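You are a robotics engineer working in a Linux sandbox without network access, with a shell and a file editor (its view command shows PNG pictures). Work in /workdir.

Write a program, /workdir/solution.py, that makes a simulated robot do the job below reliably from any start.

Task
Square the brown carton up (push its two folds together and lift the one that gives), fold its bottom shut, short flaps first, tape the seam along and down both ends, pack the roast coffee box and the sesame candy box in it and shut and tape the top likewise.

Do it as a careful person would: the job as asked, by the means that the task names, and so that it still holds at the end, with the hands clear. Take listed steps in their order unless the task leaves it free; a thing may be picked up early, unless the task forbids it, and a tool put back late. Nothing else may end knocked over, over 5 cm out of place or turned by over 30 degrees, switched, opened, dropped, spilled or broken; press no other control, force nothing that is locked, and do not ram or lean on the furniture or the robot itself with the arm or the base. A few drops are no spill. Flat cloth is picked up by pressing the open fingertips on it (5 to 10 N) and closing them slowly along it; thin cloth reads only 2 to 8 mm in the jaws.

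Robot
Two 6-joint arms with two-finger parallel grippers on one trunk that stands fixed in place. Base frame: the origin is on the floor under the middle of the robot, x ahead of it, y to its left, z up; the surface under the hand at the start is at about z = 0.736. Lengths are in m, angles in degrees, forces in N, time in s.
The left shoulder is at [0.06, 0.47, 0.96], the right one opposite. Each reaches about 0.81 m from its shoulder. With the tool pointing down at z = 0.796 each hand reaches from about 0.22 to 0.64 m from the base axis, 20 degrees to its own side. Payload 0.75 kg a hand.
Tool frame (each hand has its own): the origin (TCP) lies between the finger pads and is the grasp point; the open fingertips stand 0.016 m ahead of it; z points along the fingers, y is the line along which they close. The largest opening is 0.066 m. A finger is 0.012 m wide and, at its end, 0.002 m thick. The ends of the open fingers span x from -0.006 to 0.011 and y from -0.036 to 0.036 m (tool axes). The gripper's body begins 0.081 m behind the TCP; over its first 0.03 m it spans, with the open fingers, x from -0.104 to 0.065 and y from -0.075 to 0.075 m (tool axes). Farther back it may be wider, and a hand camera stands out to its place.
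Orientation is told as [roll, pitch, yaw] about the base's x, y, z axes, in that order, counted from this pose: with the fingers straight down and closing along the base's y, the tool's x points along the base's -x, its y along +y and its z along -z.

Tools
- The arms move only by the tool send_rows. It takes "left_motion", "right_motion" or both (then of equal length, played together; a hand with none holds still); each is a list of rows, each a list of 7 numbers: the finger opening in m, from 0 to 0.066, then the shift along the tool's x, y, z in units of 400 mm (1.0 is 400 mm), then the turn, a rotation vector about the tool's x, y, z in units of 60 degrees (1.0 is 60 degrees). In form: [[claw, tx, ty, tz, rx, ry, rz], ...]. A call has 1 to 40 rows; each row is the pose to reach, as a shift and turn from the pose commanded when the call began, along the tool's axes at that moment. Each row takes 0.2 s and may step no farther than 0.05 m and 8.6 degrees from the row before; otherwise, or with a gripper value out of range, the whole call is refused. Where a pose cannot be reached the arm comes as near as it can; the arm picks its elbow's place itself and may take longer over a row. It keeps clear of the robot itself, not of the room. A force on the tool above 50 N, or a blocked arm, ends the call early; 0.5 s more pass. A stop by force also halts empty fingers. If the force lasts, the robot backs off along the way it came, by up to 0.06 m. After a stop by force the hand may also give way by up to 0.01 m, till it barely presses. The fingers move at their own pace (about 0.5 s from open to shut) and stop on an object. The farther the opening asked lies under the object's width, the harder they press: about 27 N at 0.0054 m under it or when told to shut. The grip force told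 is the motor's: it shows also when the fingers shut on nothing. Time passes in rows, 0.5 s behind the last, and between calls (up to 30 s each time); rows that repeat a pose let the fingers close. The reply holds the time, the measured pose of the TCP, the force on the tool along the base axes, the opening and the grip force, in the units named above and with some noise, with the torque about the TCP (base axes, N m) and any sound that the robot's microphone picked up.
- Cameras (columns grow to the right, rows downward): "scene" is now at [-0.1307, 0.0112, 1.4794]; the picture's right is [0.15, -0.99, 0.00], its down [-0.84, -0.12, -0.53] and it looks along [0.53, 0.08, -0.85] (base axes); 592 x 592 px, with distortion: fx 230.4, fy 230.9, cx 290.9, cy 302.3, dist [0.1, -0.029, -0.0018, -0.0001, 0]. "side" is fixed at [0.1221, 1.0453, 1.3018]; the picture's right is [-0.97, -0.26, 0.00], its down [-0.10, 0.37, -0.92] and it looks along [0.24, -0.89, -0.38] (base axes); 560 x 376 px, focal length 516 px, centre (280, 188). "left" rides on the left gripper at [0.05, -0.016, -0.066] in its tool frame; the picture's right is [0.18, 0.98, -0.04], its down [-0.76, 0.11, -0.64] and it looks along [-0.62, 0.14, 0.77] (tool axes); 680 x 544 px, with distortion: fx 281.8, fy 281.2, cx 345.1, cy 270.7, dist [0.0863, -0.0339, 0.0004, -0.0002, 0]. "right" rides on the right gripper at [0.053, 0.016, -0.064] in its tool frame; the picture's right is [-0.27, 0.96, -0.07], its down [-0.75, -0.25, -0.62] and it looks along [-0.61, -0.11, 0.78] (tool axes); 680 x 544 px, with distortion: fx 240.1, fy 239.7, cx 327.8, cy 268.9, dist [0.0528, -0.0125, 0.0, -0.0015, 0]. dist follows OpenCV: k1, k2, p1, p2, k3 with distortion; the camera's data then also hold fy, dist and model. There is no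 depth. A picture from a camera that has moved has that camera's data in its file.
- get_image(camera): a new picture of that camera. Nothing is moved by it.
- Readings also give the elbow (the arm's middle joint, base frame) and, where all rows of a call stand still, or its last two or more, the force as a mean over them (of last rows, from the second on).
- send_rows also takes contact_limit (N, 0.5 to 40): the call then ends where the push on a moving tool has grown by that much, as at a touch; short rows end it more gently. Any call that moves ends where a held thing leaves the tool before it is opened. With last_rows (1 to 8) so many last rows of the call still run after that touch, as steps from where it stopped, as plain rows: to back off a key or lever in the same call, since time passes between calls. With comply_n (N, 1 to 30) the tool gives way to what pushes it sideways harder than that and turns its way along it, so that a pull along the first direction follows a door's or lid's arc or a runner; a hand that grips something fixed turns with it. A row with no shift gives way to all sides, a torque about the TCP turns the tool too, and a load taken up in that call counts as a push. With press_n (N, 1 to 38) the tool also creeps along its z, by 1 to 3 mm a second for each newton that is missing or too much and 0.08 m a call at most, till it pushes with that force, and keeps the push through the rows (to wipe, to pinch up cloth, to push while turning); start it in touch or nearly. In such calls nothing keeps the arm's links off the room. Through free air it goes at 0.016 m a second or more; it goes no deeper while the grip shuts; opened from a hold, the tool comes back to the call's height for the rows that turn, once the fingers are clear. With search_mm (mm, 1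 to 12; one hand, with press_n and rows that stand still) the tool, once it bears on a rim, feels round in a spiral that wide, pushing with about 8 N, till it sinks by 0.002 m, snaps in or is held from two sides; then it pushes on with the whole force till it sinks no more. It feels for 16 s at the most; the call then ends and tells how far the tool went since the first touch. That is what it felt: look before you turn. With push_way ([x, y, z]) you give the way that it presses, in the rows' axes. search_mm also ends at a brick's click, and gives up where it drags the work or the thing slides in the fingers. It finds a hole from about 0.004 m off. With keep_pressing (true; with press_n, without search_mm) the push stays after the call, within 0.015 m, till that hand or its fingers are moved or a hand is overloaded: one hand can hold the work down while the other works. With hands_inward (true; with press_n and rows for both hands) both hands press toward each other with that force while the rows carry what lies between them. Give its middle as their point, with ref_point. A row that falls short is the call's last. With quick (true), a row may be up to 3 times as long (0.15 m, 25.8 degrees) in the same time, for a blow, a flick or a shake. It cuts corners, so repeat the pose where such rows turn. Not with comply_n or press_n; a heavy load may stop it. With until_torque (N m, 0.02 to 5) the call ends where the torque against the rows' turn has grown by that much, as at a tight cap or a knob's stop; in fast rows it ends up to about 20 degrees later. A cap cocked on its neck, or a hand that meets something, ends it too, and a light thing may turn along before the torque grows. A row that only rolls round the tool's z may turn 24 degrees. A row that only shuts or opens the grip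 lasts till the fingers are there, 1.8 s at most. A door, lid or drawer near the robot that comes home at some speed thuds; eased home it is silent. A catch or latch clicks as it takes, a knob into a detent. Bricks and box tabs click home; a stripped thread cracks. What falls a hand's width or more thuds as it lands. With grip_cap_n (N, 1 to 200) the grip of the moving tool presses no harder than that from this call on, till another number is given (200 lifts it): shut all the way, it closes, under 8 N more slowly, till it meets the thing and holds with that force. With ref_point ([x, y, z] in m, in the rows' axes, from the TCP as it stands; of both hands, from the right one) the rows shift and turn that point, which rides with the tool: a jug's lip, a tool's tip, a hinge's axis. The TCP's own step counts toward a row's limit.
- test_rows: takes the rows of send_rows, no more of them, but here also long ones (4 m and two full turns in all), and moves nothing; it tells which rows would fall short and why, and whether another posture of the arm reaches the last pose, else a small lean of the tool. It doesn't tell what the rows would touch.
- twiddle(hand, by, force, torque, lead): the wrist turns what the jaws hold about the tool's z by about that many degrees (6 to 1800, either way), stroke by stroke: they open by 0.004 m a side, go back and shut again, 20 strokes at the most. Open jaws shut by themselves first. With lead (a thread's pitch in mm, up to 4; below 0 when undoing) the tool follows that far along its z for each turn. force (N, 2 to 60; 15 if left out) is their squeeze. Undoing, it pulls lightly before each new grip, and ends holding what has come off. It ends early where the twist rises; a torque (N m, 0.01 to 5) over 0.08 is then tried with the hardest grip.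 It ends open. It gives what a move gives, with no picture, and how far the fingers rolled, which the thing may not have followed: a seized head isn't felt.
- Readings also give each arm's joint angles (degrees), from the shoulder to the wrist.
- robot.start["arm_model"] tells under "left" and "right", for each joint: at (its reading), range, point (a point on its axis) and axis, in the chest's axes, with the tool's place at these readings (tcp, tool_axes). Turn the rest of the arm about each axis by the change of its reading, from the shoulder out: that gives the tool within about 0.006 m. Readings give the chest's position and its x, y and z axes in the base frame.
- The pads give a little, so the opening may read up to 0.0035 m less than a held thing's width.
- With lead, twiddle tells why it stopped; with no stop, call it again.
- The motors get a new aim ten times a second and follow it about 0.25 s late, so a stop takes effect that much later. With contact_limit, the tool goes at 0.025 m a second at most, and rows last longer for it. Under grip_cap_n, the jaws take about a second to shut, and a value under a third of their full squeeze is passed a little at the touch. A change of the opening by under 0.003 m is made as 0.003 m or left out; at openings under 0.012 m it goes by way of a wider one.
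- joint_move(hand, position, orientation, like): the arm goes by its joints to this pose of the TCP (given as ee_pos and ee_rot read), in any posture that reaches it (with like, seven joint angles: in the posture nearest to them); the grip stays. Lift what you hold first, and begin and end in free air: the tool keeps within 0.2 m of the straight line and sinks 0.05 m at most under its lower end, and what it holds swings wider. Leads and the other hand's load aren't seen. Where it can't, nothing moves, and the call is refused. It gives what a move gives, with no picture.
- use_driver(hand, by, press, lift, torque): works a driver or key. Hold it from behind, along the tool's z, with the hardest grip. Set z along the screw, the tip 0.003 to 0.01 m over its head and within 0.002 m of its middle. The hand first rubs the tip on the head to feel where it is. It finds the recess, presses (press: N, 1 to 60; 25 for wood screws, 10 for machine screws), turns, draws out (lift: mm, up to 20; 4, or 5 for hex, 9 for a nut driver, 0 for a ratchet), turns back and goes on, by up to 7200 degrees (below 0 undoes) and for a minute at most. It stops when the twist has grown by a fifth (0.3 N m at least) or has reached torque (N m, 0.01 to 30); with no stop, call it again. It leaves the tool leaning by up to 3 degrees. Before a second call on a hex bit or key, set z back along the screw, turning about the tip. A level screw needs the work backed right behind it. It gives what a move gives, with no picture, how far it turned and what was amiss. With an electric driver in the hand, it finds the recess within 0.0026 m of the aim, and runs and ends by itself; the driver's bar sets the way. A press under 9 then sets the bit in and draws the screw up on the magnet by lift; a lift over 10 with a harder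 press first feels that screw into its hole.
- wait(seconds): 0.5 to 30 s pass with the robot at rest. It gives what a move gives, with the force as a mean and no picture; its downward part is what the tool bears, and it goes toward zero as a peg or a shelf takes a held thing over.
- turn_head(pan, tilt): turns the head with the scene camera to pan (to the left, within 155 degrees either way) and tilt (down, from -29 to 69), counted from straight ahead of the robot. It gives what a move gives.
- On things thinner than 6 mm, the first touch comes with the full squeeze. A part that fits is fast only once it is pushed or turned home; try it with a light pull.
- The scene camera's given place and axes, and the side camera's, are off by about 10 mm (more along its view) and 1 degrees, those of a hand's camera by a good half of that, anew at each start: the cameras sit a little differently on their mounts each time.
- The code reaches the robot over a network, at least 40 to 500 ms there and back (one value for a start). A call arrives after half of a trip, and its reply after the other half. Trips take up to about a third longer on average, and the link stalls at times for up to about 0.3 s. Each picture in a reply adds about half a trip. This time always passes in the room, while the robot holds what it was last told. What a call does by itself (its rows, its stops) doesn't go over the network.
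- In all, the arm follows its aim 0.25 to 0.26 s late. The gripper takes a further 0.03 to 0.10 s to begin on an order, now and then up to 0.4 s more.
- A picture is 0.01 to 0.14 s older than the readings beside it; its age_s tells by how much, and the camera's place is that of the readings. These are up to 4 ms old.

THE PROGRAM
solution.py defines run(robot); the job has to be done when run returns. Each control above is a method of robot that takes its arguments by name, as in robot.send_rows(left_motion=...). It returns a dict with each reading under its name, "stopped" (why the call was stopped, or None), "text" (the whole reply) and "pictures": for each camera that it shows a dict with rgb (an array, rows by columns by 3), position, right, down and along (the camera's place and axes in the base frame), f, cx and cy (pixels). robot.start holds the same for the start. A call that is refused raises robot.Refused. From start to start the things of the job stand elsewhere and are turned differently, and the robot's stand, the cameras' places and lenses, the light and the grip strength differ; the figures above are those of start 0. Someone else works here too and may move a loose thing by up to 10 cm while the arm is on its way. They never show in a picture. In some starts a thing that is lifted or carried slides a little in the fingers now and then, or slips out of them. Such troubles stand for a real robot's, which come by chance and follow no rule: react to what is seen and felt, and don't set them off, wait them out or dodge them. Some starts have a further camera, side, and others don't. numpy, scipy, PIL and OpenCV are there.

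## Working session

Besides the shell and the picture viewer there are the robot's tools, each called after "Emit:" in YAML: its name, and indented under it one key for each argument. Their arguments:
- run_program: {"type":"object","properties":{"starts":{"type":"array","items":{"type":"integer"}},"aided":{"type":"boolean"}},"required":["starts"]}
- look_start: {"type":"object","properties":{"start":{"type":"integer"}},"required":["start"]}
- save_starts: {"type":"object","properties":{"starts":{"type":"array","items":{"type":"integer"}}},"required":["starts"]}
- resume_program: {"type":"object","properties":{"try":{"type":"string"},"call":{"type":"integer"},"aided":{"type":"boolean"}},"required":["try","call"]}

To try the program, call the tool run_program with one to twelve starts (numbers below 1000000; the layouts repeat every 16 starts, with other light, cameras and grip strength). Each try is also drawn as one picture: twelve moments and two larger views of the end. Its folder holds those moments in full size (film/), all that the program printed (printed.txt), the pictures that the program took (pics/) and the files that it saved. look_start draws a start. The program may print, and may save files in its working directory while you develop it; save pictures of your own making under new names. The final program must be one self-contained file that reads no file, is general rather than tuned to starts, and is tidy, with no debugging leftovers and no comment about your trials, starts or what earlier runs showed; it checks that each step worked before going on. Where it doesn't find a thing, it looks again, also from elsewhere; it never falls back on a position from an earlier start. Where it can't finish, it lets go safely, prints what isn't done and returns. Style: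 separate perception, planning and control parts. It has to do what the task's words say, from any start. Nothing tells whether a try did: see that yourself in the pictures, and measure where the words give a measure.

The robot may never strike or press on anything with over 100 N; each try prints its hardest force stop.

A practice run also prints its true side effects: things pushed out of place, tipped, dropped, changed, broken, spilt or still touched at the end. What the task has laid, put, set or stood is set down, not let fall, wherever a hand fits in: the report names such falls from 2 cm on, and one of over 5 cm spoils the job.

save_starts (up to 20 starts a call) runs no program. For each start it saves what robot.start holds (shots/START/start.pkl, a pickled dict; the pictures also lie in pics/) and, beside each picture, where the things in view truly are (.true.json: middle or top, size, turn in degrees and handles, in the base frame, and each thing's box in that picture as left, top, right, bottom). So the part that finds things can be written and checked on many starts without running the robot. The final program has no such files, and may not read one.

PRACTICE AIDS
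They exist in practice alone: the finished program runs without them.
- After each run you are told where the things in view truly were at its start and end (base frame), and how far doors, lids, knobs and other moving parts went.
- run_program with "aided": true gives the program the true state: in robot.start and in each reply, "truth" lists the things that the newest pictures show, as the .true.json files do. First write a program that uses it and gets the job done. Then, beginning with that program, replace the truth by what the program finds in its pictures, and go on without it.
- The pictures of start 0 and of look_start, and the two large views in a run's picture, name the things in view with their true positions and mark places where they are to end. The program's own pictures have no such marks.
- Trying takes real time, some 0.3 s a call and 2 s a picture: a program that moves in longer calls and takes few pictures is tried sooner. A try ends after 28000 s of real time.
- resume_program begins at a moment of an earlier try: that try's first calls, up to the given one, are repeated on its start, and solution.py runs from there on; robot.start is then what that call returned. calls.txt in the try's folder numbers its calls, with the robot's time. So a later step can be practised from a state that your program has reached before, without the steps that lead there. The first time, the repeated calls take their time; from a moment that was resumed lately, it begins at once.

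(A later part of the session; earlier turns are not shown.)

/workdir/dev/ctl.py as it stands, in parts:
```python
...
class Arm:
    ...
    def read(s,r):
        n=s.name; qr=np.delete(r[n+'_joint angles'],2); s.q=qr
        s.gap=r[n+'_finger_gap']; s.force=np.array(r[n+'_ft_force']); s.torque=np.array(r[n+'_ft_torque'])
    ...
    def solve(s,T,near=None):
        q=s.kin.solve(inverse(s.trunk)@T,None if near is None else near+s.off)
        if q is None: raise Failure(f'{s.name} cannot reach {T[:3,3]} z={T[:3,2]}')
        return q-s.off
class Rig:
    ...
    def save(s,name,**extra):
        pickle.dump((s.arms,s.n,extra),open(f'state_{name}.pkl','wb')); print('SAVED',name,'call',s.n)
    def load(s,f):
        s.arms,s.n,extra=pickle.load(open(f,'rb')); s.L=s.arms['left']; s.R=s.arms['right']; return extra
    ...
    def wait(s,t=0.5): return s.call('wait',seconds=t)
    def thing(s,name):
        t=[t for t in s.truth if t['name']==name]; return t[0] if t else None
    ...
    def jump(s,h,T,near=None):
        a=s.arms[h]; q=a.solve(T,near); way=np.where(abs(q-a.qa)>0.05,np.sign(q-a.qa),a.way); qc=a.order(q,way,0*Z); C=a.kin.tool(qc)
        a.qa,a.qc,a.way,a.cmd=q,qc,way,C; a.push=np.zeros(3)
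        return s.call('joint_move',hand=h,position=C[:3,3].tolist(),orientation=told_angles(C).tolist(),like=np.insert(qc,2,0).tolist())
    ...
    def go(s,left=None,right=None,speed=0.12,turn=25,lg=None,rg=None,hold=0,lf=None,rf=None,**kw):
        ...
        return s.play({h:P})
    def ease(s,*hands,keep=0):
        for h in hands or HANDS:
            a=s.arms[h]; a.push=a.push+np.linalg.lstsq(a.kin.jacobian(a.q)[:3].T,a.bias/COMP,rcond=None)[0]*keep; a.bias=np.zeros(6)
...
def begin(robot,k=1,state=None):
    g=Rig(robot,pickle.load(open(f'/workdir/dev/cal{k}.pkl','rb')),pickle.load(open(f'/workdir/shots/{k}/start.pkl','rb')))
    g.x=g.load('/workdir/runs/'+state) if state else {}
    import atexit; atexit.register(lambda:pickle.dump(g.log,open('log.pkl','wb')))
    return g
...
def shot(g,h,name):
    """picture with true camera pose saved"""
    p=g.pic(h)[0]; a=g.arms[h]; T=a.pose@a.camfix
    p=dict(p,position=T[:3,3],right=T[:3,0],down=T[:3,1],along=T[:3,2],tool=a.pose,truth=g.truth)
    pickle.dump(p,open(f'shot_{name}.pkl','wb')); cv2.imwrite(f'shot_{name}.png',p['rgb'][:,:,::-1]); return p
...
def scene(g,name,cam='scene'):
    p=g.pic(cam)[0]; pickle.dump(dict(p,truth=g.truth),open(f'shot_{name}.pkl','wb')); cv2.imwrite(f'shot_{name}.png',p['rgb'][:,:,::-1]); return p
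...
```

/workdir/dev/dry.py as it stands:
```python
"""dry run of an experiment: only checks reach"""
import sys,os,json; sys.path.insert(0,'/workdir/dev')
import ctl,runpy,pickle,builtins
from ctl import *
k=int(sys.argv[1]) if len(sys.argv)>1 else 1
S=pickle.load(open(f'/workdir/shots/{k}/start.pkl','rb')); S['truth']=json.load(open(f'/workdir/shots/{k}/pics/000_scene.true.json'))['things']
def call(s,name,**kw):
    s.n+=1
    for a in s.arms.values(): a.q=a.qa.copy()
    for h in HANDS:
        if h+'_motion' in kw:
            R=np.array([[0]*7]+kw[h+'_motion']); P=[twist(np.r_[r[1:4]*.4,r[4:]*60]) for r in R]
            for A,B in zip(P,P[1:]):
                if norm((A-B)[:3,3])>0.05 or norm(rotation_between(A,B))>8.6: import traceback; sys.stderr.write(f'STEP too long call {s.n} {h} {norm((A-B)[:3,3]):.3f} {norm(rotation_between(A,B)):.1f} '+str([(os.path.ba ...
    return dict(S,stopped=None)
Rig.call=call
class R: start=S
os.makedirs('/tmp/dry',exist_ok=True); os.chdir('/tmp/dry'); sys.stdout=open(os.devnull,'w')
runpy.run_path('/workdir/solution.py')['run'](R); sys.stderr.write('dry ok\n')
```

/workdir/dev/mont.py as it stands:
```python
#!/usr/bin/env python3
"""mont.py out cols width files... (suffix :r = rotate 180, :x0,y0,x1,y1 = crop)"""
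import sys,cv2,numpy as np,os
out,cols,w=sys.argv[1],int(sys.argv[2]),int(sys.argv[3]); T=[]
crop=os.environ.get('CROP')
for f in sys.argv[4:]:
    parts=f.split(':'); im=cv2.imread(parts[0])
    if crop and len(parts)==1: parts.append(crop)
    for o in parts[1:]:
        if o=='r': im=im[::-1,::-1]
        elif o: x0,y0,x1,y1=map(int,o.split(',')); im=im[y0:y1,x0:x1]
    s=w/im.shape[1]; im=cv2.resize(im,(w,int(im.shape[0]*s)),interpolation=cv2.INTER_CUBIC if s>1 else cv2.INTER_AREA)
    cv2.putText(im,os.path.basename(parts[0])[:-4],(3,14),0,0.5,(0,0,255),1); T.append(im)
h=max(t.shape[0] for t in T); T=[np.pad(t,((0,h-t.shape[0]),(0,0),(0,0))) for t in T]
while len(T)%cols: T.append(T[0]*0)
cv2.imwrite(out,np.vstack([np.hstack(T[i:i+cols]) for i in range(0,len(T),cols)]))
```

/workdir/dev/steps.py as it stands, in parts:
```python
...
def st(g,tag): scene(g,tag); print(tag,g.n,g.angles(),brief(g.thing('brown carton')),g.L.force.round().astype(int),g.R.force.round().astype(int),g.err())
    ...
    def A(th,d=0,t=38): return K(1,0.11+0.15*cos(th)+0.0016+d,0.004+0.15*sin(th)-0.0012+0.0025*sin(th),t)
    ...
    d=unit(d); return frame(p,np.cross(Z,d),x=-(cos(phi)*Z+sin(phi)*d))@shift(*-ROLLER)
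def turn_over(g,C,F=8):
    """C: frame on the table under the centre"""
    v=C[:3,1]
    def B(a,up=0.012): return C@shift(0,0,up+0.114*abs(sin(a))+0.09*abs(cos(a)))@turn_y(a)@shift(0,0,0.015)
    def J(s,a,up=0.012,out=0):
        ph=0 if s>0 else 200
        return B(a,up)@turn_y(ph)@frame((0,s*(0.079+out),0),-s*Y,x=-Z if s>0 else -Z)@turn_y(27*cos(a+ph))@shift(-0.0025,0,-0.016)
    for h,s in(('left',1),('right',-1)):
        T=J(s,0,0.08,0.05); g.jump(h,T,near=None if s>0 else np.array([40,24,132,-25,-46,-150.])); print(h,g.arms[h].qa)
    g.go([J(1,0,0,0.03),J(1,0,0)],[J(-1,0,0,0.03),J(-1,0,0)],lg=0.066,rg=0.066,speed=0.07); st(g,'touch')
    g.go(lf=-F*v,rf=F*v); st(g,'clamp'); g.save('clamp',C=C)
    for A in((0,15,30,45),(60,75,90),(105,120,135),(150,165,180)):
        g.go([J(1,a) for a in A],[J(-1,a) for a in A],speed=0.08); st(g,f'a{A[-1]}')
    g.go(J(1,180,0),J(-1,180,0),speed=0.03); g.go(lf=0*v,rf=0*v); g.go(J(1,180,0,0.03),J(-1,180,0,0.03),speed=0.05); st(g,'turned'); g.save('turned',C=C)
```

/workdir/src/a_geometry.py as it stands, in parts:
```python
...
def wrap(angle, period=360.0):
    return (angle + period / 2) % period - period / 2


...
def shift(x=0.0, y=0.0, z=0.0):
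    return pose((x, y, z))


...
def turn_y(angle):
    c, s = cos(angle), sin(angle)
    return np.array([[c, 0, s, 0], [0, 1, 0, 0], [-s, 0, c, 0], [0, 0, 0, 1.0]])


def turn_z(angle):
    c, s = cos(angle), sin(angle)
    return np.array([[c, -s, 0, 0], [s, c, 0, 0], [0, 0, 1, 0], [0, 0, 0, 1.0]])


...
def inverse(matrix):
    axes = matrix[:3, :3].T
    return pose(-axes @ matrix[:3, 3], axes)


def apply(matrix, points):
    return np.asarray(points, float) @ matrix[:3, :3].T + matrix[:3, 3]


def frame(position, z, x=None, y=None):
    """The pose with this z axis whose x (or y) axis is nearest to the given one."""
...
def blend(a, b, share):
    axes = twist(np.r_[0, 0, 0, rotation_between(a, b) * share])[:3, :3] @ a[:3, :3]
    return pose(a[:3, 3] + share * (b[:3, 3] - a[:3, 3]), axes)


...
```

```bash
cd /workdir/runs/041_start1; CROP=190,170,450,380 python3 ../../dev/mont.py ../../view/a.png 3 460 shot_clamp.png shot_a45.png shot_a90.png shot_a135.png shot_a180.png shot_turned.png
```

```text
(no output)
```

View /workdir/view/a.png

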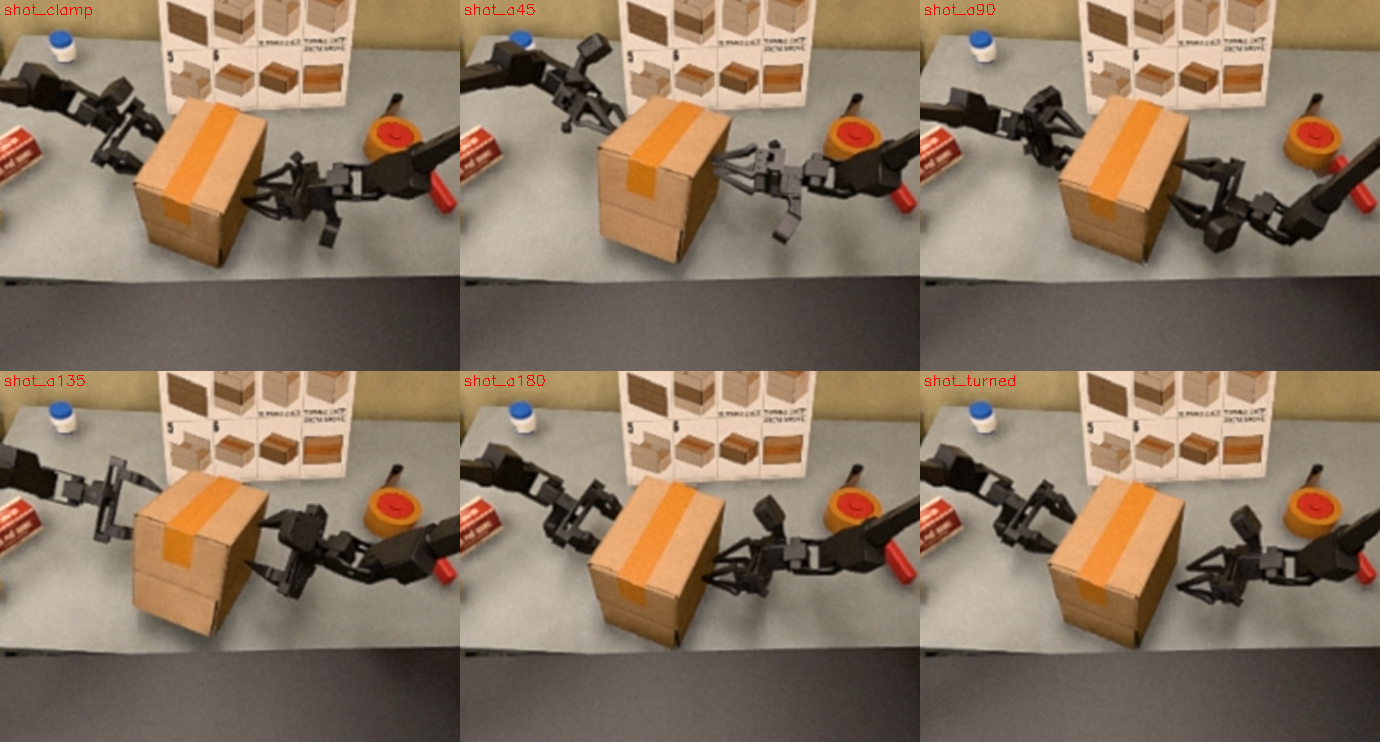

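```bash
cd /workdir
python3 - <<'E'
s=open('dev/steps.py').read()
s=s.replace("""        ph=0 if s>0 else 200
        return B(a,up)@turn_y(ph)@frame((0,s*(0.079+out),0),-s*Y,x=-Z if s>0 else -Z)@turn_y(27*cos(a+ph))@shift(-0.0025,0,-0.016)""","""        if s<0: return B(a,up)@turn_y(-a)@frame((0,-0.079-out,0),Y,x=-Z)@turn_y(25)@shift(0.003,0,-0.016)
        return B(a,up)@frame((0,0.079+out,0),-Y,x=-Z)@turn_y(27*cos(a))@shift(-0.0025,0,-0.016)""")
s=s.replace("near=None if s>0 else np.array([40,24,132,-25,-46,-150.])","near=None").replace("lg=0.066,rg=0.066,speed=0.07); st(g,'touch')","lg=0.066,rg=0,speed=0.07); st(g,'touch')")
open('dev/steps.py','w').write(s)
E
cat > solution.py <<'E'
import sys; sys.path.insert(0,'/workdir/dev')
from steps import *
def run(robot):
    g=begin(robot,1,'041_start1/state_back.pkl')
    turn_over(g,shift(0.378,0.007,zt)@turn_z(-24))
E
python3 dev/dry.py
```

```text
dry ok
```

Emit:
resume_program:
  try: "runs/041_start1"
  call: 213
  aided: true

```text
start 1: the program ran to its end; ended at 344 s after 18 calls; force stops 2, the hardest at 50 N; side effects: none; picture: runs/042_start1/film.png
truly, at the start (base frame, m): brown carton middle [0.355, -0.009, 0.745], turned -109.0 degrees; roast coffee box middle [0.574, 0.076, 0.774], turned 138.0 degrees; brown carton inside top [0.313, 0.005, 0.821], turned -109.0 degrees; sesame candy box middle [0.395, 0.201, 0.764], turned 95.0 degrees; brown carton back wall middle [0.307, -0.152, 0.754], turned to 178.0 degrees (shut 90.0, open 0.0); brown carton back top flap middle [0.392, -0.18, 0.754], turned to 0.0 degrees (shut 90.0, open 0.0); brown carton back bottom flap middle [0.223, -0.123, 0.754], turned to 0.0 degrees (shut 90.0, open 0.0); brown carton front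 top flap middle [0.439, -0.038, 0.745], turned to 0.0 degrees (shut 90.0, open 0.0); brown carton left wall middle [0.366, 0.024, 0.751], turned to 2.0 degrees (shut 90.0, open 0.0); brown carton front bottom flap middle [0.271, 0.019, 0.745], turned to 0.0 degrees (shut 90.0, open 0.0); brown carton left top flap middle [0.447, -0.003, 0.751], turned to 0.0 degrees (shut 90.0, open 0.0); brown carton left bottom flap middle [0.286, 0.051, 0.751], turned to 0.0 degrees (shut 90.0, open 0.0); red tape gun middle [0.488, -0.407, 0.772], turned 14.0 degrees
truly, at the end (base frame, m): brown carton middle [0.365, -0.075, 0.869], turned -23.0 degrees; roast coffee box middle [0.499, 0.419, 0.774], turned 138.0 degrees; brown carton inside top [0.395, -0.005, 0.914], turned -23.0 degrees; sesame candy box middle [0.356, 0.47, 0.764], turned 95.0 degrees; brown carton front top flap middle [0.365, -0.076, 0.781], turned to -0.6 degrees (shut 90.0, open 0.0); brown carton back wall middle [0.429, 0.064, 0.869], turned to 92.2 degrees (shut 90.0, open 0.0); brown carton back top flap middle [0.428, 0.061, 0.781], turned to 5.7 degrees (shut 90.0, open 0.0); brown carton front bottom flap middle [0.38, -0.04, 0.92], turned to 90.2 degrees (shut 90.0, open 0.0); brown carton back bottom flap middle [0.415, 0.029, 0.92], turned to 90.2 degrees (shut 90.0, open 0.0); brown carton left wall middle [0.294, 0.037, 0.869], turned to 87.8 degrees (shut 90.0, open 0.0); brown carton left top flap middle [0.293, 0.038, 0.784], turned to -1.4 degrees (shut 90.0, open 0.0); brown carton left bottom flap middle [0.329, 0.021, 0.916], turned to 89.9 degrees (shut 90.0, open 0.0); brown carton right wall middle [0.5, -0.048, 0.869], turned to 87.8 degrees (shut 90.0, open 0.0); red tape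 gun middle [0.491, -0.409, 0.772], turned 13.0 degrees; carton leaflet middle [0.757, -0.111, 0.876], turned -88.0 degrees
truly, parts that move: brown carton back wall turns from 90 (shut) to 0 (open) degrees: 178 at the start, 92.2 to 178 on the way, 92.2 at the end; brown carton back top flap turns from 90 (shut) to 0 (open) degrees: 0 at the start, 0 to 12.3 on the way, 5.7 at the end; brown carton back bottom flap turns from 90 (shut) to 0 (open) degrees: 0 at the start, 0 to 90.3 on the way, 90.2 at the end; brown carton front top flap turns from 90 (shut) to 0 (open) degrees: 0 at the start, -0.6 to 0.5 on the way, -0.6 at the end; brown carton left wall turns from 90 (shut) to 0 (open) degrees: 2 at the start, 2 to 87.8 on the way, 87.8 at the end; brown carton front bottom flap turns from 90 (shut) to 0 (open) degrees: 0 at the start, 0 to 90.2 on the way, 90.2 at the end; brown carton left top flap turns from 90 (shut) to 0 (open) degrees: 0 at the start, -1.5 to 0 on the way, -1.4 at the end; brown carton left bottom flap turns from 90 (shut) to 0 (open) degrees: 0 at the start, 0 to 90 on the way, 89.9 at the end
left [  20.265   33.365   86.946   67.06    77.745 -120.356]
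right [ 44.26    3.598 139.897 -38.257 -32.927  25.463]
touch 217 bbf=90 btf=1 bw=92 fbf=90 ftf=-0 lbf=90 ltf=-1 lw=88 rw=88 ([0.343, -0.063, 0.869], -24.0, 90) [-4  4  2] [-4 -6  2] le[2 1 0] re[ 1 -2 -3]
clamp 219 bbf=90 btf=1 bw=92 fbf=90 ftf=-0 lbf=90 ltf=-1 lw=88 rw=88 ([0.343, -0.063, 0.869], -23.0, 90) [-1 11  2] [ -8 -11   3] le[ 2  0 -1] re[ 1 -1 -5]
SAVED clamp call 219
a45 221 bbf=90 btf=1 bw=92 fbf=90 ftf=-0 lbf=90 ltf=-1 lw=88 rw=88 ([0.323, -0.047, 0.883], -34.0, 95) [-4  9  1] [-6 -6 -4] le[ 1 -2 -1] re[-1  3  4]
a90 223 bbf=90 btf=2 bw=92 fbf=90 ftf=-0 lbf=90 ltf=-1 lw=88 rw=88 ([0.332, -0.048, 0.892], -30.0, 99) [ 6  8 14] [-3 -5  3] le[ 5  0 19] re[-2  1 -1]
a135 225 bbf=90 btf=7 bw=92 fbf=90 ftf=-0 lbf=90 ltf=-1 lw=88 rw=88 ([0.351, -0.068, 0.892], -18.0, 100) [6 9 3] [ -3 -10   3] le[-1 -2 11] re[ 3 -5 -3]
  ! 226 {'stopped': 'stopped in row 12 (left hand): the force on the tool passed its limit at 50 N (the readings are from after the stop); the commanded pose is now the measured one'}
a180 227 bbf=90 btf=12 bw=92 fbf=90 ftf=0 lbf=90 ltf=-2 lw=88 rw=88 ([0.373, -0.085, 0.871], -14.0, 91) [ 6 -2  2] [ 1  0 -4] le[0 0 0] re[0 0 0]
  ! 228 {'stopped': 'stopped in row 17 (left hand): the force on the tool passed its limit at 50 N (the readings are from after the stop); the commanded pose is now the measured one'}
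turned 231 bbf=90 btf=6 bw=92 fbf=90 ftf=-1 lbf=90 ltf=-1 lw=88 rw=88 ([0.365, -0.075, 0.869], -23.0, 90) [-4  2  2] [ 2  3 -4] le[ 2 -2  9] re[1 4 8]
SAVED turned call 231
```

```bash
cd /workdir/runs/042_start1; CROP=190,170,450,380 python3 ../../dev/mont.py ../../view/a.png 3 460 shot_clamp.png shot_a45.png shot_a90.png; python3 - <<'E'
import pickle
for n in('clamp','a45','a90'):
    p=pickle.load(open(f'shot_{n}.pkl','rb')); print(n,[(t['name'][13:],t['centre']) for t in p['truth'] if 'wall' in t['name'] or t['name']=='brown carton' or 'inside' in t['name']])
for n in('a45','a135'):
    p=pickle.load(open(f'../041_start1/shot_{n}.pkl','rb')); print(n,[(t['name'][13:],t['centre']) for t in p['truth'] if 'wall' in t['name'] or t['name']=='brown carton' or 'inside' in t['name']])
E
```

```text
Traceback (most recent call last):
  File "<stdin>", line 3, in <module>
KeyError: 'centre'
```

View /workdir/view/a.png

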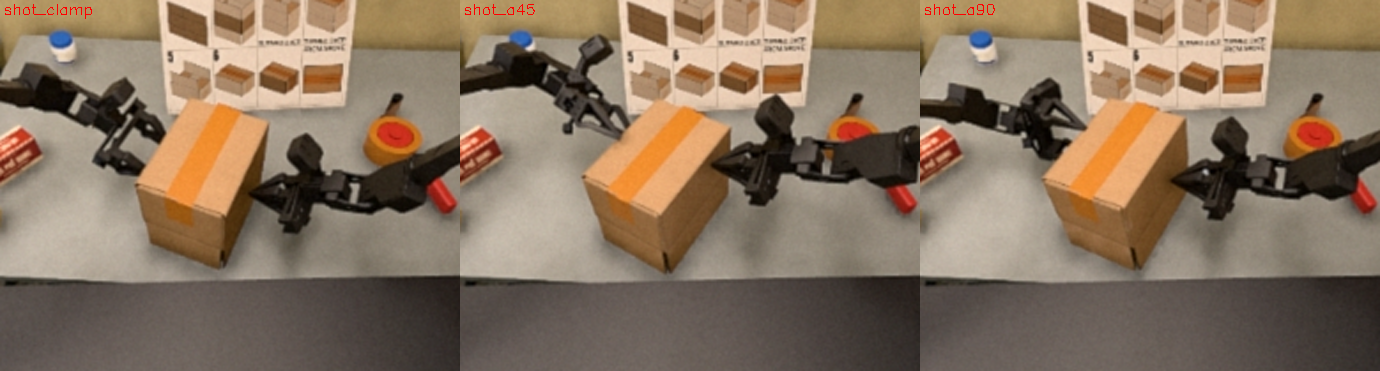

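```bash
cd /workdir && cat > solution.py <<'E'
import sys; sys.path.insert(0,'/workdir/dev')
from steps import *
def run(robot):
    g=begin(robot,1,'042_start1/state_clamp.pkl'); C=g.x['C']; v=C[:3,1]; I=inverse(C); scene(g,'0')
    def p(t): print(t,g.n,[(apply(I,g.thing(n)['centre'])*1e3).round().astype(int).tolist() for n in('brown carton','brown carton back wall','brown carton left wall')],[(apply(I@a.pose,(0.0025,0,0.016))*1e3).round().astype(int).tolist() for a in(g.L,g.R)],(I[:3,:3]@g.L.force).round(),(I[:3,:3]@g.R.force).round())
    p('0'); shot(g,'left','l0'); shot(g,'right','r0'); U=shift(0,0,0.015)
    for i in range(2): g.go(U@g.L.aim,U@g.R.aim,speed=0.04); p('up')
    g.wait(3); p('w')
    g.go(lf=-15*v,rf=15*v); p('15')
    for i in range(2): g.go(U@g.L.aim,U@g.R.aim,speed=0.04); p('up')
    g.wait(3); p('w'); A=C@shift(0,0,0.165)
    for i in range(4): g.go(A@turn_y(8)@inverse(A)@g.L.aim); p('rot')
    shot(g,'left','l1'); scene(g,'1')
E
python3 dev/dry.py 2>&1 | tail -1
```

```text
dry ok
```

Emit:
resume_program:
  try: "runs/042_start1"
  call: 219
  aided: true

```text
start 1: the program ran to its end; ended at 341 s after 16 calls; force stops 0; side effects: gift carton is still touched; gift carton back is still touched; picture: runs/043_start1/film.png
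truly, at the start (base frame, m): brown carton middle [0.355, -0.009, 0.745], turned -109.0 degrees; roast coffee box middle [0.574, 0.076, 0.774], turned 138.0 degrees; brown carton inside top [0.313, 0.005, 0.821], turned -109.0 degrees; sesame candy box middle [0.395, 0.201, 0.764], turned 95.0 degrees; brown carton back wall middle [0.307, -0.152, 0.754], turned to 178.0 degrees (shut 90.0, open 0.0); brown carton back top flap middle [0.392, -0.18, 0.754], turned to 0.0 degrees (shut 90.0, open 0.0); brown carton back bottom flap middle [0.223, -0.123, 0.754], turned to 0.0 degrees (shut 90.0, open 0.0); brown carton front top flap middle [0.439, -0.038, 0.745], turned to 0.0 degrees (shut 90.0, open 0.0); brown carton left wall middle [0.366, 0.024, 0.751], turned to 2.0 degrees (shut 90.0, open 0.0); brown carton front bottom flap middle [0.271, 0.019, 0.745], turned to 0.0 degrees (shut 90.0, open 0.0); brown carton left top flap middle [0.447, -0.003, 0.751], turned to 0.0 degrees (shut 90.0, open 0.0); brown carton left bottom flap middle [0.286, 0.051, 0.751], turned to 0.0 degrees (shut 90.0, open 0.0); red tape gun middle [0.488, -0.407, 0.772], turned 14.0 degrees
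truly, at the end (base frame, m): brown carton middle [0.338, -0.058, 0.869], turned -27.0 degrees; roast coffee box middle [0.499, 0.419, 0.774], turned 138.0 degrees; brown carton inside top [0.373, 0.01, 0.914], turned -27.0 degrees; sesame candy box middle [0.356, 0.47, 0.764], turned 95.0 degrees; brown carton back wall middle [0.413, 0.076, 0.869], turned to 92.3 degrees (shut 90.0, open 0.0); brown carton back bottom flap middle [0.396, 0.042, 0.92], turned to 90.2 degrees (shut 90.0, open 0.0); brown carton front bottom flap middle [0.355, -0.024, 0.92], turned to 90.2 degrees (shut 90.0, open 0.0); brown carton left bottom flap middle [0.309, 0.041, 0.916], turned to 89.9 degrees (shut 90.0, open 0.0); brown carton front top flap middle [0.338, -0.058, 0.781], turned to -0.0 degrees (shut 90.0, open 0.0); brown carton back top flap middle [0.413, 0.075, 0.781], turned to 0.9 degrees (shut 90.0, open 0.0); brown carton left wall middle [0.276, 0.06, 0.869], turned to 87.8 degrees (shut 90.0, open 0.0); brown carton left top flap middle [0.276, 0.06, 0.784], turned to -1.1 degrees (shut 90.0, open 0.0); red tape gun middle [0.491, -0.409, 0.772], turned 13.0 degrees; carton leaflet middle [0.757, -0.111, 0.876], turned -88.0 degrees
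truly, parts that move: brown carton back wall turns from 90 (shut) to 0 (open) degrees: 178 at the start, 92.2 to 178 on the way, 92.3 at the end; brown carton back top flap turns from 90 (shut) to 0 (open) degrees: 0 at the start, 0 to 0.9 on the way, 0.9 at the end; brown carton back bottom flap turns from 90 (shut) to 0 (open) degrees: 0 at the start, 0 to 90.3 on the way, 90.2 at the end; brown carton front top flap turns from 90 (shut) to 0 (open) degrees: 0 at the start, 0 to 0 on the way, -0 at the end; brown carton left wall turns from 90 (shut) to 0 (open) degrees: 2 at the start, 2 to 87.8 on the way, 87.8 at the end; brown carton front bottom flap turns from 90 (shut) to 0 (open) degrees: 0 at the start, 0 to 90.2 on the way, 90.2 at the end; brown carton left top flap turns from 90 (shut) to 0 (open) degrees: 0 at the start, -1.1 to 0 on the way, -1.1 at the end; brown carton left bottom flap turns from 90 (shut) to 0 (open) degrees: 0 at the start, 0 to 89.9 on the way, 89.9 at the end
0 220 [[-4, -78, 126], [0, 76, 126], [-114, -3, 126]] [[2, 80, 104], [2, -82, 95]] [-5. 10.  2.] [ -2. -13.   3.]
up 223 [[-4, -77, 126], [1, 77, 126], [-113, -1, 126]] [[2, 81, 120], [2, -81, 115]] [ 1. 10. -3.] [ 2. -6. -5.]
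up 224 [[-4, -77, 126], [1, 77, 126], [-113, -1, 126]] [[2, 82, 137], [2, -82, 130]] [ 1.  9. -3.] [ 2. -4. -3.]
w 225 [[-4, -77, 126], [1, 77, 126], [-113, -1, 126]] [[2, 82, 137], [1, -81, 130]] [ 0. 10. -3.] [ 3. -4. -5.]
15 226 [[-4, -78, 126], [2, 75, 128], [-113, -1, 127]] [[1, 80, 137], [1, -82, 128]] [ 4. 16. -2.] [  3. -10.  -5.]
up 227 [[-4, -79, 126], [1, 75, 129], [-113, -2, 128]] [[1, 79, 152], [1, -83, 144]] [-2. 16. -3.] [ -0. -16.  -6.]
up 228 [[-4, -78, 126], [2, 75, 128], [-113, -1, 127]] [[1, 79, 165], [0, -83, 158]] [-2. 19. -4.] [ -1. -21.  -4.]
w 229 [[-4, -78, 126], [2, 75, 128], [-113, -1, 127]] [[1, 79, 165], [0, -83, 158]] [-1. 18. -3.] [ -1. -20.  -6.]
rot 230 [[-4, -78, 126], [2, 75, 129], [-113, -2, 128]] [[0, 79, 164], [0, -83, 157]] [-7. 18.  0.] [ -0. -20.  -5.]
rot 231 [[-4, -78, 126], [2, 75, 128], [-113, -2, 127]] [[-1, 79, 164], [0, -83, 157]] [-8. 17.  2.] [ -1. -20.  -6.]
rot 232 [[-6, -77, 126], [2, 76, 126], [-114, 1, 126]] [[0, 80, 164], [1, -82, 159]] [-8. 15.  2.] [ -1. -18.  -4.]
rot 233 [[-10, -76, 127], [4, 77, 126], [-115, 7, 126]] [[1, 80, 164], [-2, -81, 160]] [-7. 14.  2.] [ -1. -17.  -5.]
```

```bash
cd /workdir && cat > solution.py <<'E'
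import sys; sys.path.insert(0,'/workdir/dev')
from steps import *
def run(robot):
    g=begin(robot,1,'042_start1/state_clamp.pkl'); C=g.x['C']; v=C[:3,1]; I=inverse(C); scene(g,'0')
    def p(t): print(t,g.n,[(apply(I,g.thing(n)['centre'])*1e3).round().astype(int).tolist() for n in('brown carton','brown carton back wall','brown carton left wall')],[(apply(I@a.pose,(0.0025,0,0.016))*1e3).round().astype(int).tolist() for a in(g.L,g.R)])
    def J(s,t,z): return C@frame((0,s*0.079,z),-s*Y,x=-Z)@turn_y(t)@shift(0.002,0,-0.016)
    for t,gap in((26,0.02),(18,0),(10,0),(0,0)):
        g.go(lf=0*v,rf=0*v); g.go(J(1,t,0.125),J(-1,t,0.125),rg=gap,hold=1); g.go(lf=-9*v,rf=9*v)
        g.go(J(1,t,0.145),J(-1,t,0.145),speed=0.04); p(f'{t} {gap}')
        g.go(J(1,t,0.125),J(-1,t,0.125),speed=0.04)
E
python3 dev/dry.py 2>&1 | tail -1; cd runs/043_start1;  python3 ../../dev/mont.py ../../view/a.png 3 460 shot_l0.png shot_r0.png shot_l1.png
```

```text
dry ok
```

View /workdir/view/a.png

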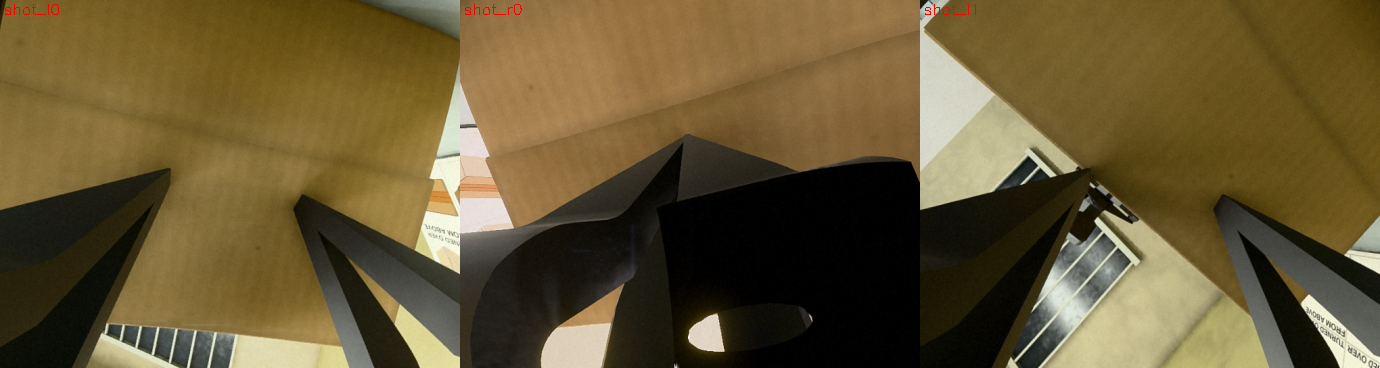

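Emit:
resume_program:
  try: "runs/042_start1"
  call: 219
  aided: true

```text
start 1: the program ran to its end; ended at 348 s after 21 calls; force stops 0; side effects: gift carton is still touched; gift carton back is still touched; picture: runs/044_start1/film.png
truly, at the start (base frame, m): brown carton middle [0.355, -0.009, 0.745], turned -109.0 degrees; roast coffee box middle [0.574, 0.076, 0.774], turned 138.0 degrees; brown carton inside top [0.313, 0.005, 0.821], turned -109.0 degrees; sesame candy box middle [0.395, 0.201, 0.764], turned 95.0 degrees; brown carton back wall middle [0.307, -0.152, 0.754], turned to 178.0 degrees (shut 90.0, open 0.0); brown carton back top flap middle [0.392, -0.18, 0.754], turned to 0.0 degrees (shut 90.0, open 0.0); brown carton back bottom flap middle [0.223, -0.123, 0.754], turned to 0.0 degrees (shut 90.0, open 0.0); brown carton front top flap middle [0.439, -0.038, 0.745], turned to 0.0 degrees (shut 90.0, open 0.0); brown carton left wall middle [0.366, 0.024, 0.751], turned to 2.0 degrees (shut 90.0, open 0.0); brown carton front bottom flap middle [0.271, 0.019, 0.745], turned to 0.0 degrees (shut 90.0, open 0.0); brown carton left top flap middle [0.447, -0.003, 0.751], turned to 0.0 degrees (shut 90.0, open 0.0); brown carton left bottom flap middle [0.286, 0.051, 0.751], turned to 0.0 degrees (shut 90.0, open 0.0); red tape gun middle [0.488, -0.407, 0.772], turned 14.0 degrees
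truly, at the end (base frame, m): brown carton middle [0.342, -0.062, 0.869], turned -24.0 degrees; roast coffee box middle [0.499, 0.419, 0.774], turned 138.0 degrees; brown carton inside top [0.373, 0.008, 0.914], turned -24.0 degrees; sesame candy box middle [0.356, 0.47, 0.764], turned 95.0 degrees; brown carton back wall middle [0.41, 0.076, 0.869], turned to 92.2 degrees (shut 90.0, open 0.0); brown carton front bottom flap middle [0.358, -0.027, 0.92], turned to 90.2 degrees (shut 90.0, open 0.0); brown carton back bottom flap middle [0.394, 0.041, 0.92], turned to 90.2 degrees (shut 90.0, open 0.0); brown carton back top flap middle [0.409, 0.076, 0.781], turned to 0.9 degrees (shut 90.0, open 0.0); brown carton front top flap middle [0.342, -0.062, 0.781], turned to 0.1 degrees (shut 90.0, open 0.0); brown carton left bottom flap middle [0.308, 0.036, 0.916], turned to 89.9 degrees (shut 90.0, open 0.0); brown carton left wall middle [0.274, 0.053, 0.869], turned to 87.8 degrees (shut 90.0, open 0.0); brown carton left top flap middle [0.273, 0.053, 0.784], turned to -1.1 degrees (shut 90.0, open 0.0); red tape gun middle [0.491, -0.409, 0.772], turned 13.0 degrees; carton leaflet middle [0.757, -0.111, 0.876], turned -88.0 degrees
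truly, parts that move: brown carton back wall turns from 90 (shut) to 0 (open) degrees: 178 at the start, 92.2 to 178 on the way, 92.2 at the end; brown carton back top flap turns from 90 (shut) to 0 (open) degrees: 0 at the start, 0 to 0.9 on the way, 0.9 at the end; brown carton back bottom flap turns from 90 (shut) to 0 (open) degrees: 0 at the start, 0 to 90.3 on the way, 90.2 at the end; brown carton front top flap turns from 90 (shut) to 0 (open) degrees: 0 at the start, 0 to 0.1 on the way, 0.1 at the end; brown carton left wall turns from 90 (shut) to 0 (open) degrees: 2 at the start, 2 to 87.8 on the way, 87.8 at the end; brown carton front bottom flap turns from 90 (shut) to 0 (open) degrees: 0 at the start, 0 to 90.2 on the way, 90.2 at the end; brown carton left top flap turns from 90 (shut) to 0 (open) degrees: 0 at the start, -1.1 to 0 on the way, -1.1 at the end; brown carton left bottom flap turns from 90 (shut) to 0 (open) degrees: 0 at the start, 0 to 89.9 on the way, 89.9 at the end
26 0.02 224 [[-5, -75, 126], [0, 78, 126], [-114, 1, 126]] [[1, 83, 141], [0, -80, 143]]
18 0 229 [[-4, -79, 126], [1, 75, 126], [-113, -1, 126]] [[0, 79, 141], [0, -82, 139]]
10 0 234 [[-6, -77, 145], [-2, 76, 146], [-116, -1, 145]] [[0, 80, 140], [-2, -81, 139]]
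0 0 239 [[-6, -78, 146], [-1, 75, 147], [-115, -2, 146]] [[0, 78, 141], [-1, -80, 140]]
```

```bash
cd /workdir
python3 - <<'E'
s=open('dev/steps.py').read()
s=s[:s.index('def turn_over')]+'''def turn_over(g,C,F=10):
    """C: frame on the table under the centre"""
    v=C[:3,1]
    def J(s,a,z=0.09,out=0): return C@shift(0,0,z)@turn_y(a)@frame((0,s*(0.079+out),0),-s*Y,x=-X)@shift(-0.001,0,-0.016)
    for h,s in(('left',1),('right',-1)):
        T=J(s,0,0.17,0.05); g.jump(h,T); print(h,g.arms[h].qa)
    def both(W,**k): g.go([J(1,*w) for w in W],[J(-1,*w) for w in W],**k)
    both([(0,0.092,0.03),(0,0.092)],lg=0.05,rg=0,speed=0.07); st(g,'touch')
    g.go(lf=-F*v,rf=F*v); st(g,'clamp'); g.save('clamp',C=C)
    both([(0,0.115),(20,0.15),(45,0.162),(90,0.155)],speed=0.08); st(g,'a90')
    both([(135,0.162),(160,0.15),(180,0.11)],speed=0.08); st(g,'a180')
    both([(180,0.086)],speed=0.03); st(g,'set'); g.go(lf=0*v,rf=0*v); both([(180,0.09,0.03),(180,0.15,0.05)],speed=0.05); st(g,'turned'); g.save('turned',C=C)
'''
open('dev/steps.py','w').write(s)
E
cat > solution.py <<'E'
import sys; sys.path.insert(0,'/workdir/dev')
from steps import *
def run(robot):
    g=begin(robot,1,'041_start1/state_back.pkl')
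    turn_over(g,shift(0.378,0.007,zt)@turn_z(-24))
E
python3 dev/dry.py
```

```text
Traceback (most recent call last):
  File "/workdir/dev/dry.py", line 19, in <module>
    runpy.run_path('/workdir/solution.py')['run'](R); sys.stderr.write('dry ok\n')
    ~~~~~~~~~~~~~~~~~~~~~~~~~~~~~~~~~~~~~~~~~~~~~^^^
  File "/workdir/solution.py", line 5, in run
    turn_over(g,shift(0.378,0.007,zt)@turn_z(-24))
    ~~~~~~~~~^^^^^^^^^^^^^^^^^^^^^^^^^^^^^^^^^^^^^
  File "/workdir/dev/steps.py", line 75, in turn_over
    both([(0,0.115),(20,0.15),(45,0.162),(90,0.155)],speed=0.08); st(g,'a90')
    ~~~~^^^^^^^^^^^^^^^^^^^^^^^^^^^^^^^^^^^^^^^^^^^^^^^^^^^^^^^^
  File "/workdir/dev/steps.py", line 72, in both
    def both(W,**k): g.go([J(1,*w) for w in W],[J(-1,*w) for w in W],**k)
                     ~~~~^^^^^^^^^^^^^^^^^^^^^^^^^^^^^^^^^^^^^^^^^^^^^^^^
  File "/workdir/dev/ctl.py", line 92, in go
    return s.play({h:p+[p[-1]]*hold for h,p in P.items()},**kw)
           ~~~~~~^^^^^^^^^^^^^^^^^^^^^^^^^^^^^^^^^^^^^^^^^^^^^^
  File "/workdir/dev/ctl.py", line 61, in play
    q2=a.solve(T,q); way=np.clip(way+(q2-q)/0.15,-1,1); q=q2
  File "/workdir/dev/ctl.py", line 29, in solve
    if q is None: raise Failure(f'{s.name} cannot reach {T[:3,3]} z={T[:3,2]}')
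                  ^^^^^^^^^^^^^^^^^^^^^^^^^^^^^^^^^^^^^^^^^^^^^^^^^^^^^^^^^^^^^
a_geometry.Failure: right cannot reach [ 0.34  -0.08   0.898] z=[0.407 0.914 0.   ]
```

```bash
cd /workdir && python3 - <<'E'
s=open('dev/ctl.py').read()
s=s.replace("    def ease(s,","""    def branch(s,h,W):
        a=s.arms[h]; sv=a.kin.limits; a.kin.limits=sv*0+[-999,999]; q=a.solve(W[0]); best=[]
        for q0 in(q,np.r_[q[:3],wrap(q[3]+180),-q[4],wrap(q[5]+180)]):
            Q=[a.solve(W[0],q0)]
            for A,B in zip(W,W[1:]):
                for i in range(12): Q.append(a.solve(blend(A,B,(i+1)/12),Q[-1]))
            Q=np.array(Q); best.append((min((Q-sv[:,0])[:,3:].min(),(sv[:,1]-Q)[:,3:].min()),Q[0].tolist()))
        a.kin.limits=sv; sys.stderr.write(f'{h} {[(round(m),np.round(q).tolist()) for m,q in best]}\\n'); return np.array(max(best)[1])
    def ease(s,""")
open('dev/ctl.py','w').write(s)
s=open('dev/steps.py').read()
s=s.replace("g.jump(h,T); print(h,g.arms[h].qa)","g.jump(h,T,g.branch(h,[T,J(s,0),J(s,45,.162),J(s,90,.155),J(s,135,.162),J(s,180)]))")
open('dev/steps.py','w').write(s)
E
python3 dev/dry.py 2>&1 | tail -4
```

```text
left [(33, [17.0, 47.0, 87.0, 88.0, 93.0, -46.0]), (-3, [17.0, 47.0, 87.0, -92.0, -95.0, 134.0])]
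right [(-4, [42.0, 25.0, 144.0, -24.0, -80.0, 96.0]), (15, [42.0, 25.0, 144.0, 156.0, 79.0, -84.0])]
dry ok
```

```bash
cd /workdir && sed -i 's/-s\*Y,x=-X)@shift(-0.001/-s*Y,x=-s*X)@shift(-0.001/' dev/steps.py && python3 dev/dry.py 2>&1 | tail -4
```

```text
left [(33, [17.0, 47.0, 87.0, 88.0, 93.0, -46.0]), (-3, [17.0, 47.0, 87.0, -92.0, -95.0, 134.0])]
right [(20, [43.0, 25.0, 144.0, -24.0, -80.0, -84.0]), (-4, [43.0, 25.0, 144.0, 156.0, 79.0, 96.0])]
dry ok
```

Emit:
resume_program:
  try: "runs/041_start1"
  call: 213
  aided: true

```text
start 1: the program ran to its end; ended at 338 s after 15 calls; force stops 0; side effects: none; picture: runs/045_start1/film.png
truly, at the start (base frame, m): brown carton middle [0.355, -0.009, 0.745], turned -109.0 degrees; roast coffee box middle [0.574, 0.076, 0.774], turned 138.0 degrees; brown carton inside top [0.313, 0.005, 0.821], turned -109.0 degrees; sesame candy box middle [0.395, 0.201, 0.764], turned 95.0 degrees; brown carton back wall middle [0.307, -0.152, 0.754], turned to 178.0 degrees (shut 90.0, open 0.0); brown carton back top flap middle [0.392, -0.18, 0.754], turned to 0.0 degrees (shut 90.0, open 0.0); brown carton back bottom flap middle [0.223, -0.123, 0.754], turned to 0.0 degrees (shut 90.0, open 0.0); brown carton front top flap middle [0.439, -0.038, 0.745], turned to 0.0 degrees (shut 90.0, open 0.0); brown carton left wall middle [0.366, 0.024, 0.751], turned to 2.0 degrees (shut 90.0, open 0.0); brown carton front bottom flap middle [0.271, 0.019, 0.745], turned to 0.0 degrees (shut 90.0, open 0.0); brown carton left top flap middle [0.447, -0.003, 0.751], turned to 0.0 degrees (shut 90.0, open 0.0); brown carton left bottom flap middle [0.286, 0.051, 0.751], turned to 0.0 degrees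 (shut 90.0, open 0.0); red tape gun middle [0.488, -0.407, 0.772], turned 14.0 degrees
truly, at the end (base frame, m): brown carton middle [0.334, -0.081, 0.869], turned -25.0 degrees; roast coffee box middle [0.499, 0.419, 0.774], turned 138.0 degrees; brown carton inside top [0.366, -0.011, 0.914], turned -25.0 degrees; sesame candy box middle [0.356, 0.47, 0.764], turned 95.0 degrees; brown carton front bottom flap middle [0.349, -0.046, 0.92], turned to 90.2 degrees (shut 90.0, open 0.0); brown carton back wall middle [0.403, 0.056, 0.869], turned to 92.2 degrees (shut 90.0, open 0.0); brown carton front top flap middle [0.334, -0.081, 0.781], turned to 0.7 degrees (shut 90.0, open 0.0); brown carton back bottom flap middle [0.387, 0.021, 0.92], turned to 90.2 degrees (shut 90.0, open 0.0); brown carton back top flap middle [0.403, 0.056, 0.781], turned to 0.6 degrees (shut 90.0, open 0.0); brown carton left bottom flap middle [0.301, 0.017, 0.916], turned to 89.9 degrees (shut 90.0, open 0.0); brown carton right wall middle [0.47, -0.059, 0.869], turned to 87.8 degrees (shut 90.0, open 0.0); brown carton left wall middle [0.267, 0.034, 0.869], turned to 87.8 degrees (shut 90.0, open 0.0); brown carton left top flap middle [0.266, 0.035, 0.784], turned to -1.1 degrees (shut 90.0, open 0.0); red tape gun middle [0.524, -0.398, 0.772], turned 14.0 degrees; carton leaflet middle [0.757, -0.111, 0.876], turned -88.0 degrees
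truly, parts that move: brown carton back wall turns from 90 (shut) to 0 (open) degrees: 178 at the start, 92.2 to 178 on the way, 92.2 at the end; brown carton back top flap turns from 90 (shut) to 0 (open) degrees: 0 at the start, 0 to 0.9 on the way, 0.6 at the end; brown carton back bottom flap turns from 90 (shut) to 0 (open) degrees: 0 at the start, 0 to 90.3 on the way, 90.2 at the end; brown carton front top flap turns from 90 (shut) to 0 (open) degrees: 0 at the start, 0 to 0.7 on the way, 0.7 at the end; brown carton left wall turns from 90 (shut) to 0 (open) degrees: 2 at the start, 2 to 87.8 on the way, 87.8 at the end; brown carton front bottom flap turns from 90 (shut) to 0 (open) degrees: 0 at the start, 0 to 90.2 on the way, 90.2 at the end; brown carton left top flap turns from 90 (shut) to 0 (open) degrees: 0 at the start, -1.1 to 0 on the way, -1.1 at the end; brown carton left bottom flap turns from 90 (shut) to 0 (open) degrees: 0 at the start, 0 to 89.9 on the way, 89.9 at the end
left [(33, [17.0, 47.0, 87.0, 88.0, 93.0, -46.0]), (-3, [17.0, 47.0, 87.0, -92.0, -95.0, 134.0])]
right [(20, [43.0, 25.0, 144.0, -24.0, -80.0, -84.0]), (-4, [43.0, 25.0, 144.0, 156.0, 79.0, 96.0])]
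  ! 216 {'right hand out of reach, approached as far as the arm can': "row 5 (row 5: the arm would meet the robot's body; short by 0.007 m and 0.0 degrees)"}
touch 217 bbf=90 btf=1 bw=92 fbf=90 ftf=-0 lbf=90 ltf=-1 lw=88 rw=88 ([0.344, -0.06, 0.869], -24.0, 90) [-7  3  4] [ 0 -3  4] le[14 30 13] re[-13 -33  18]
clamp 219 bbf=90 btf=1 bw=92 fbf=90 ftf=-0 lbf=90 ltf=-1 lw=88 rw=88 ([0.343, -0.062, 0.869], -23.0, 90) [ 2  0 -1] [-1 -2  1] le[-11   5  12] re[-15 -27  19]
SAVED clamp call 219
a90 221 bbf=90 btf=1 bw=92 fbf=90 ftf=-0 lbf=90 ltf=-1 lw=88 rw=88 ([0.342, -0.063, 0.869], -23.0, 90) [-5  2 13] [-3 -1  3] le[-10   3  26] re[-19 -24  24]
a180 223 bbf=90 btf=1 bw=92 fbf=90 ftf=1 lbf=90 ltf=-1 lw=88 rw=88 ([0.334, -0.081, 0.869], -25.0, 90) [-6  3  3] [-2 -3  4] le[-13   4  12] re[-13 -28  23]
set 225 bbf=90 btf=1 bw=92 fbf=90 ftf=1 lbf=90 ltf=-1 lw=88 rw=88 ([0.334, -0.081, 0.869], -25.0, 90) [-5  3  3] [-2 -2  3] le[-12   4  11] re[-13 -28  24]
turned 228 bbf=90 btf=1 bw=92 fbf=90 ftf=1 lbf=90 ltf=-1 lw=88 rw=88 ([0.334, -0.081, 0.869], -25.0, 90) [ 7 -2 -4] [ 1  2 -6] le[16 29 13] re[-14 -33  22]
SAVED turned call 228
```

```bash
cd /workdir
python3 - <<'E'
s=open('dev/steps.py').read()
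s=s.replace("    def J(s,a,z=0.09,out=0): return C@shift(0,0,z)@turn_y(a)@frame((0,s*(0.079+out),0),-s*Y,x=-s*X)@shift(-0.001,0,-0.016)",
"""    def J(s,a,z=0.09,out=0):
        if s<0: return C@frame((0,-0.079-out,z-0.003),Y,x=-Z)@turn_y(28)@shift(0.003,0,-0.016)
        return C@shift(0,0,z)@turn_y(a)@frame((0,s*(0.079+out),0),-s*Y,x=-s*X)@shift(-0.001,0,-0.016)""")
open('dev/steps.py','w').write(s)
E
sed -i "s/^    turn_over/    g.go(right=shift(0,0,0.12)@g.R.aim); turn_over/" solution.py; python3 dev/dry.py 2>&1 | tail -4
```

```text
left [(33, [17.0, 47.0, 87.0, 88.0, 93.0, -46.0]), (-3, [17.0, 47.0, 87.0, -92.0, -95.0, 134.0])]
right [(65, [45.0, 6.0, 139.0, -38.0, -31.0, 25.0]), (7, [45.0, 6.0, 139.0, 142.0, 30.0, -155.0])]
dry ok
```

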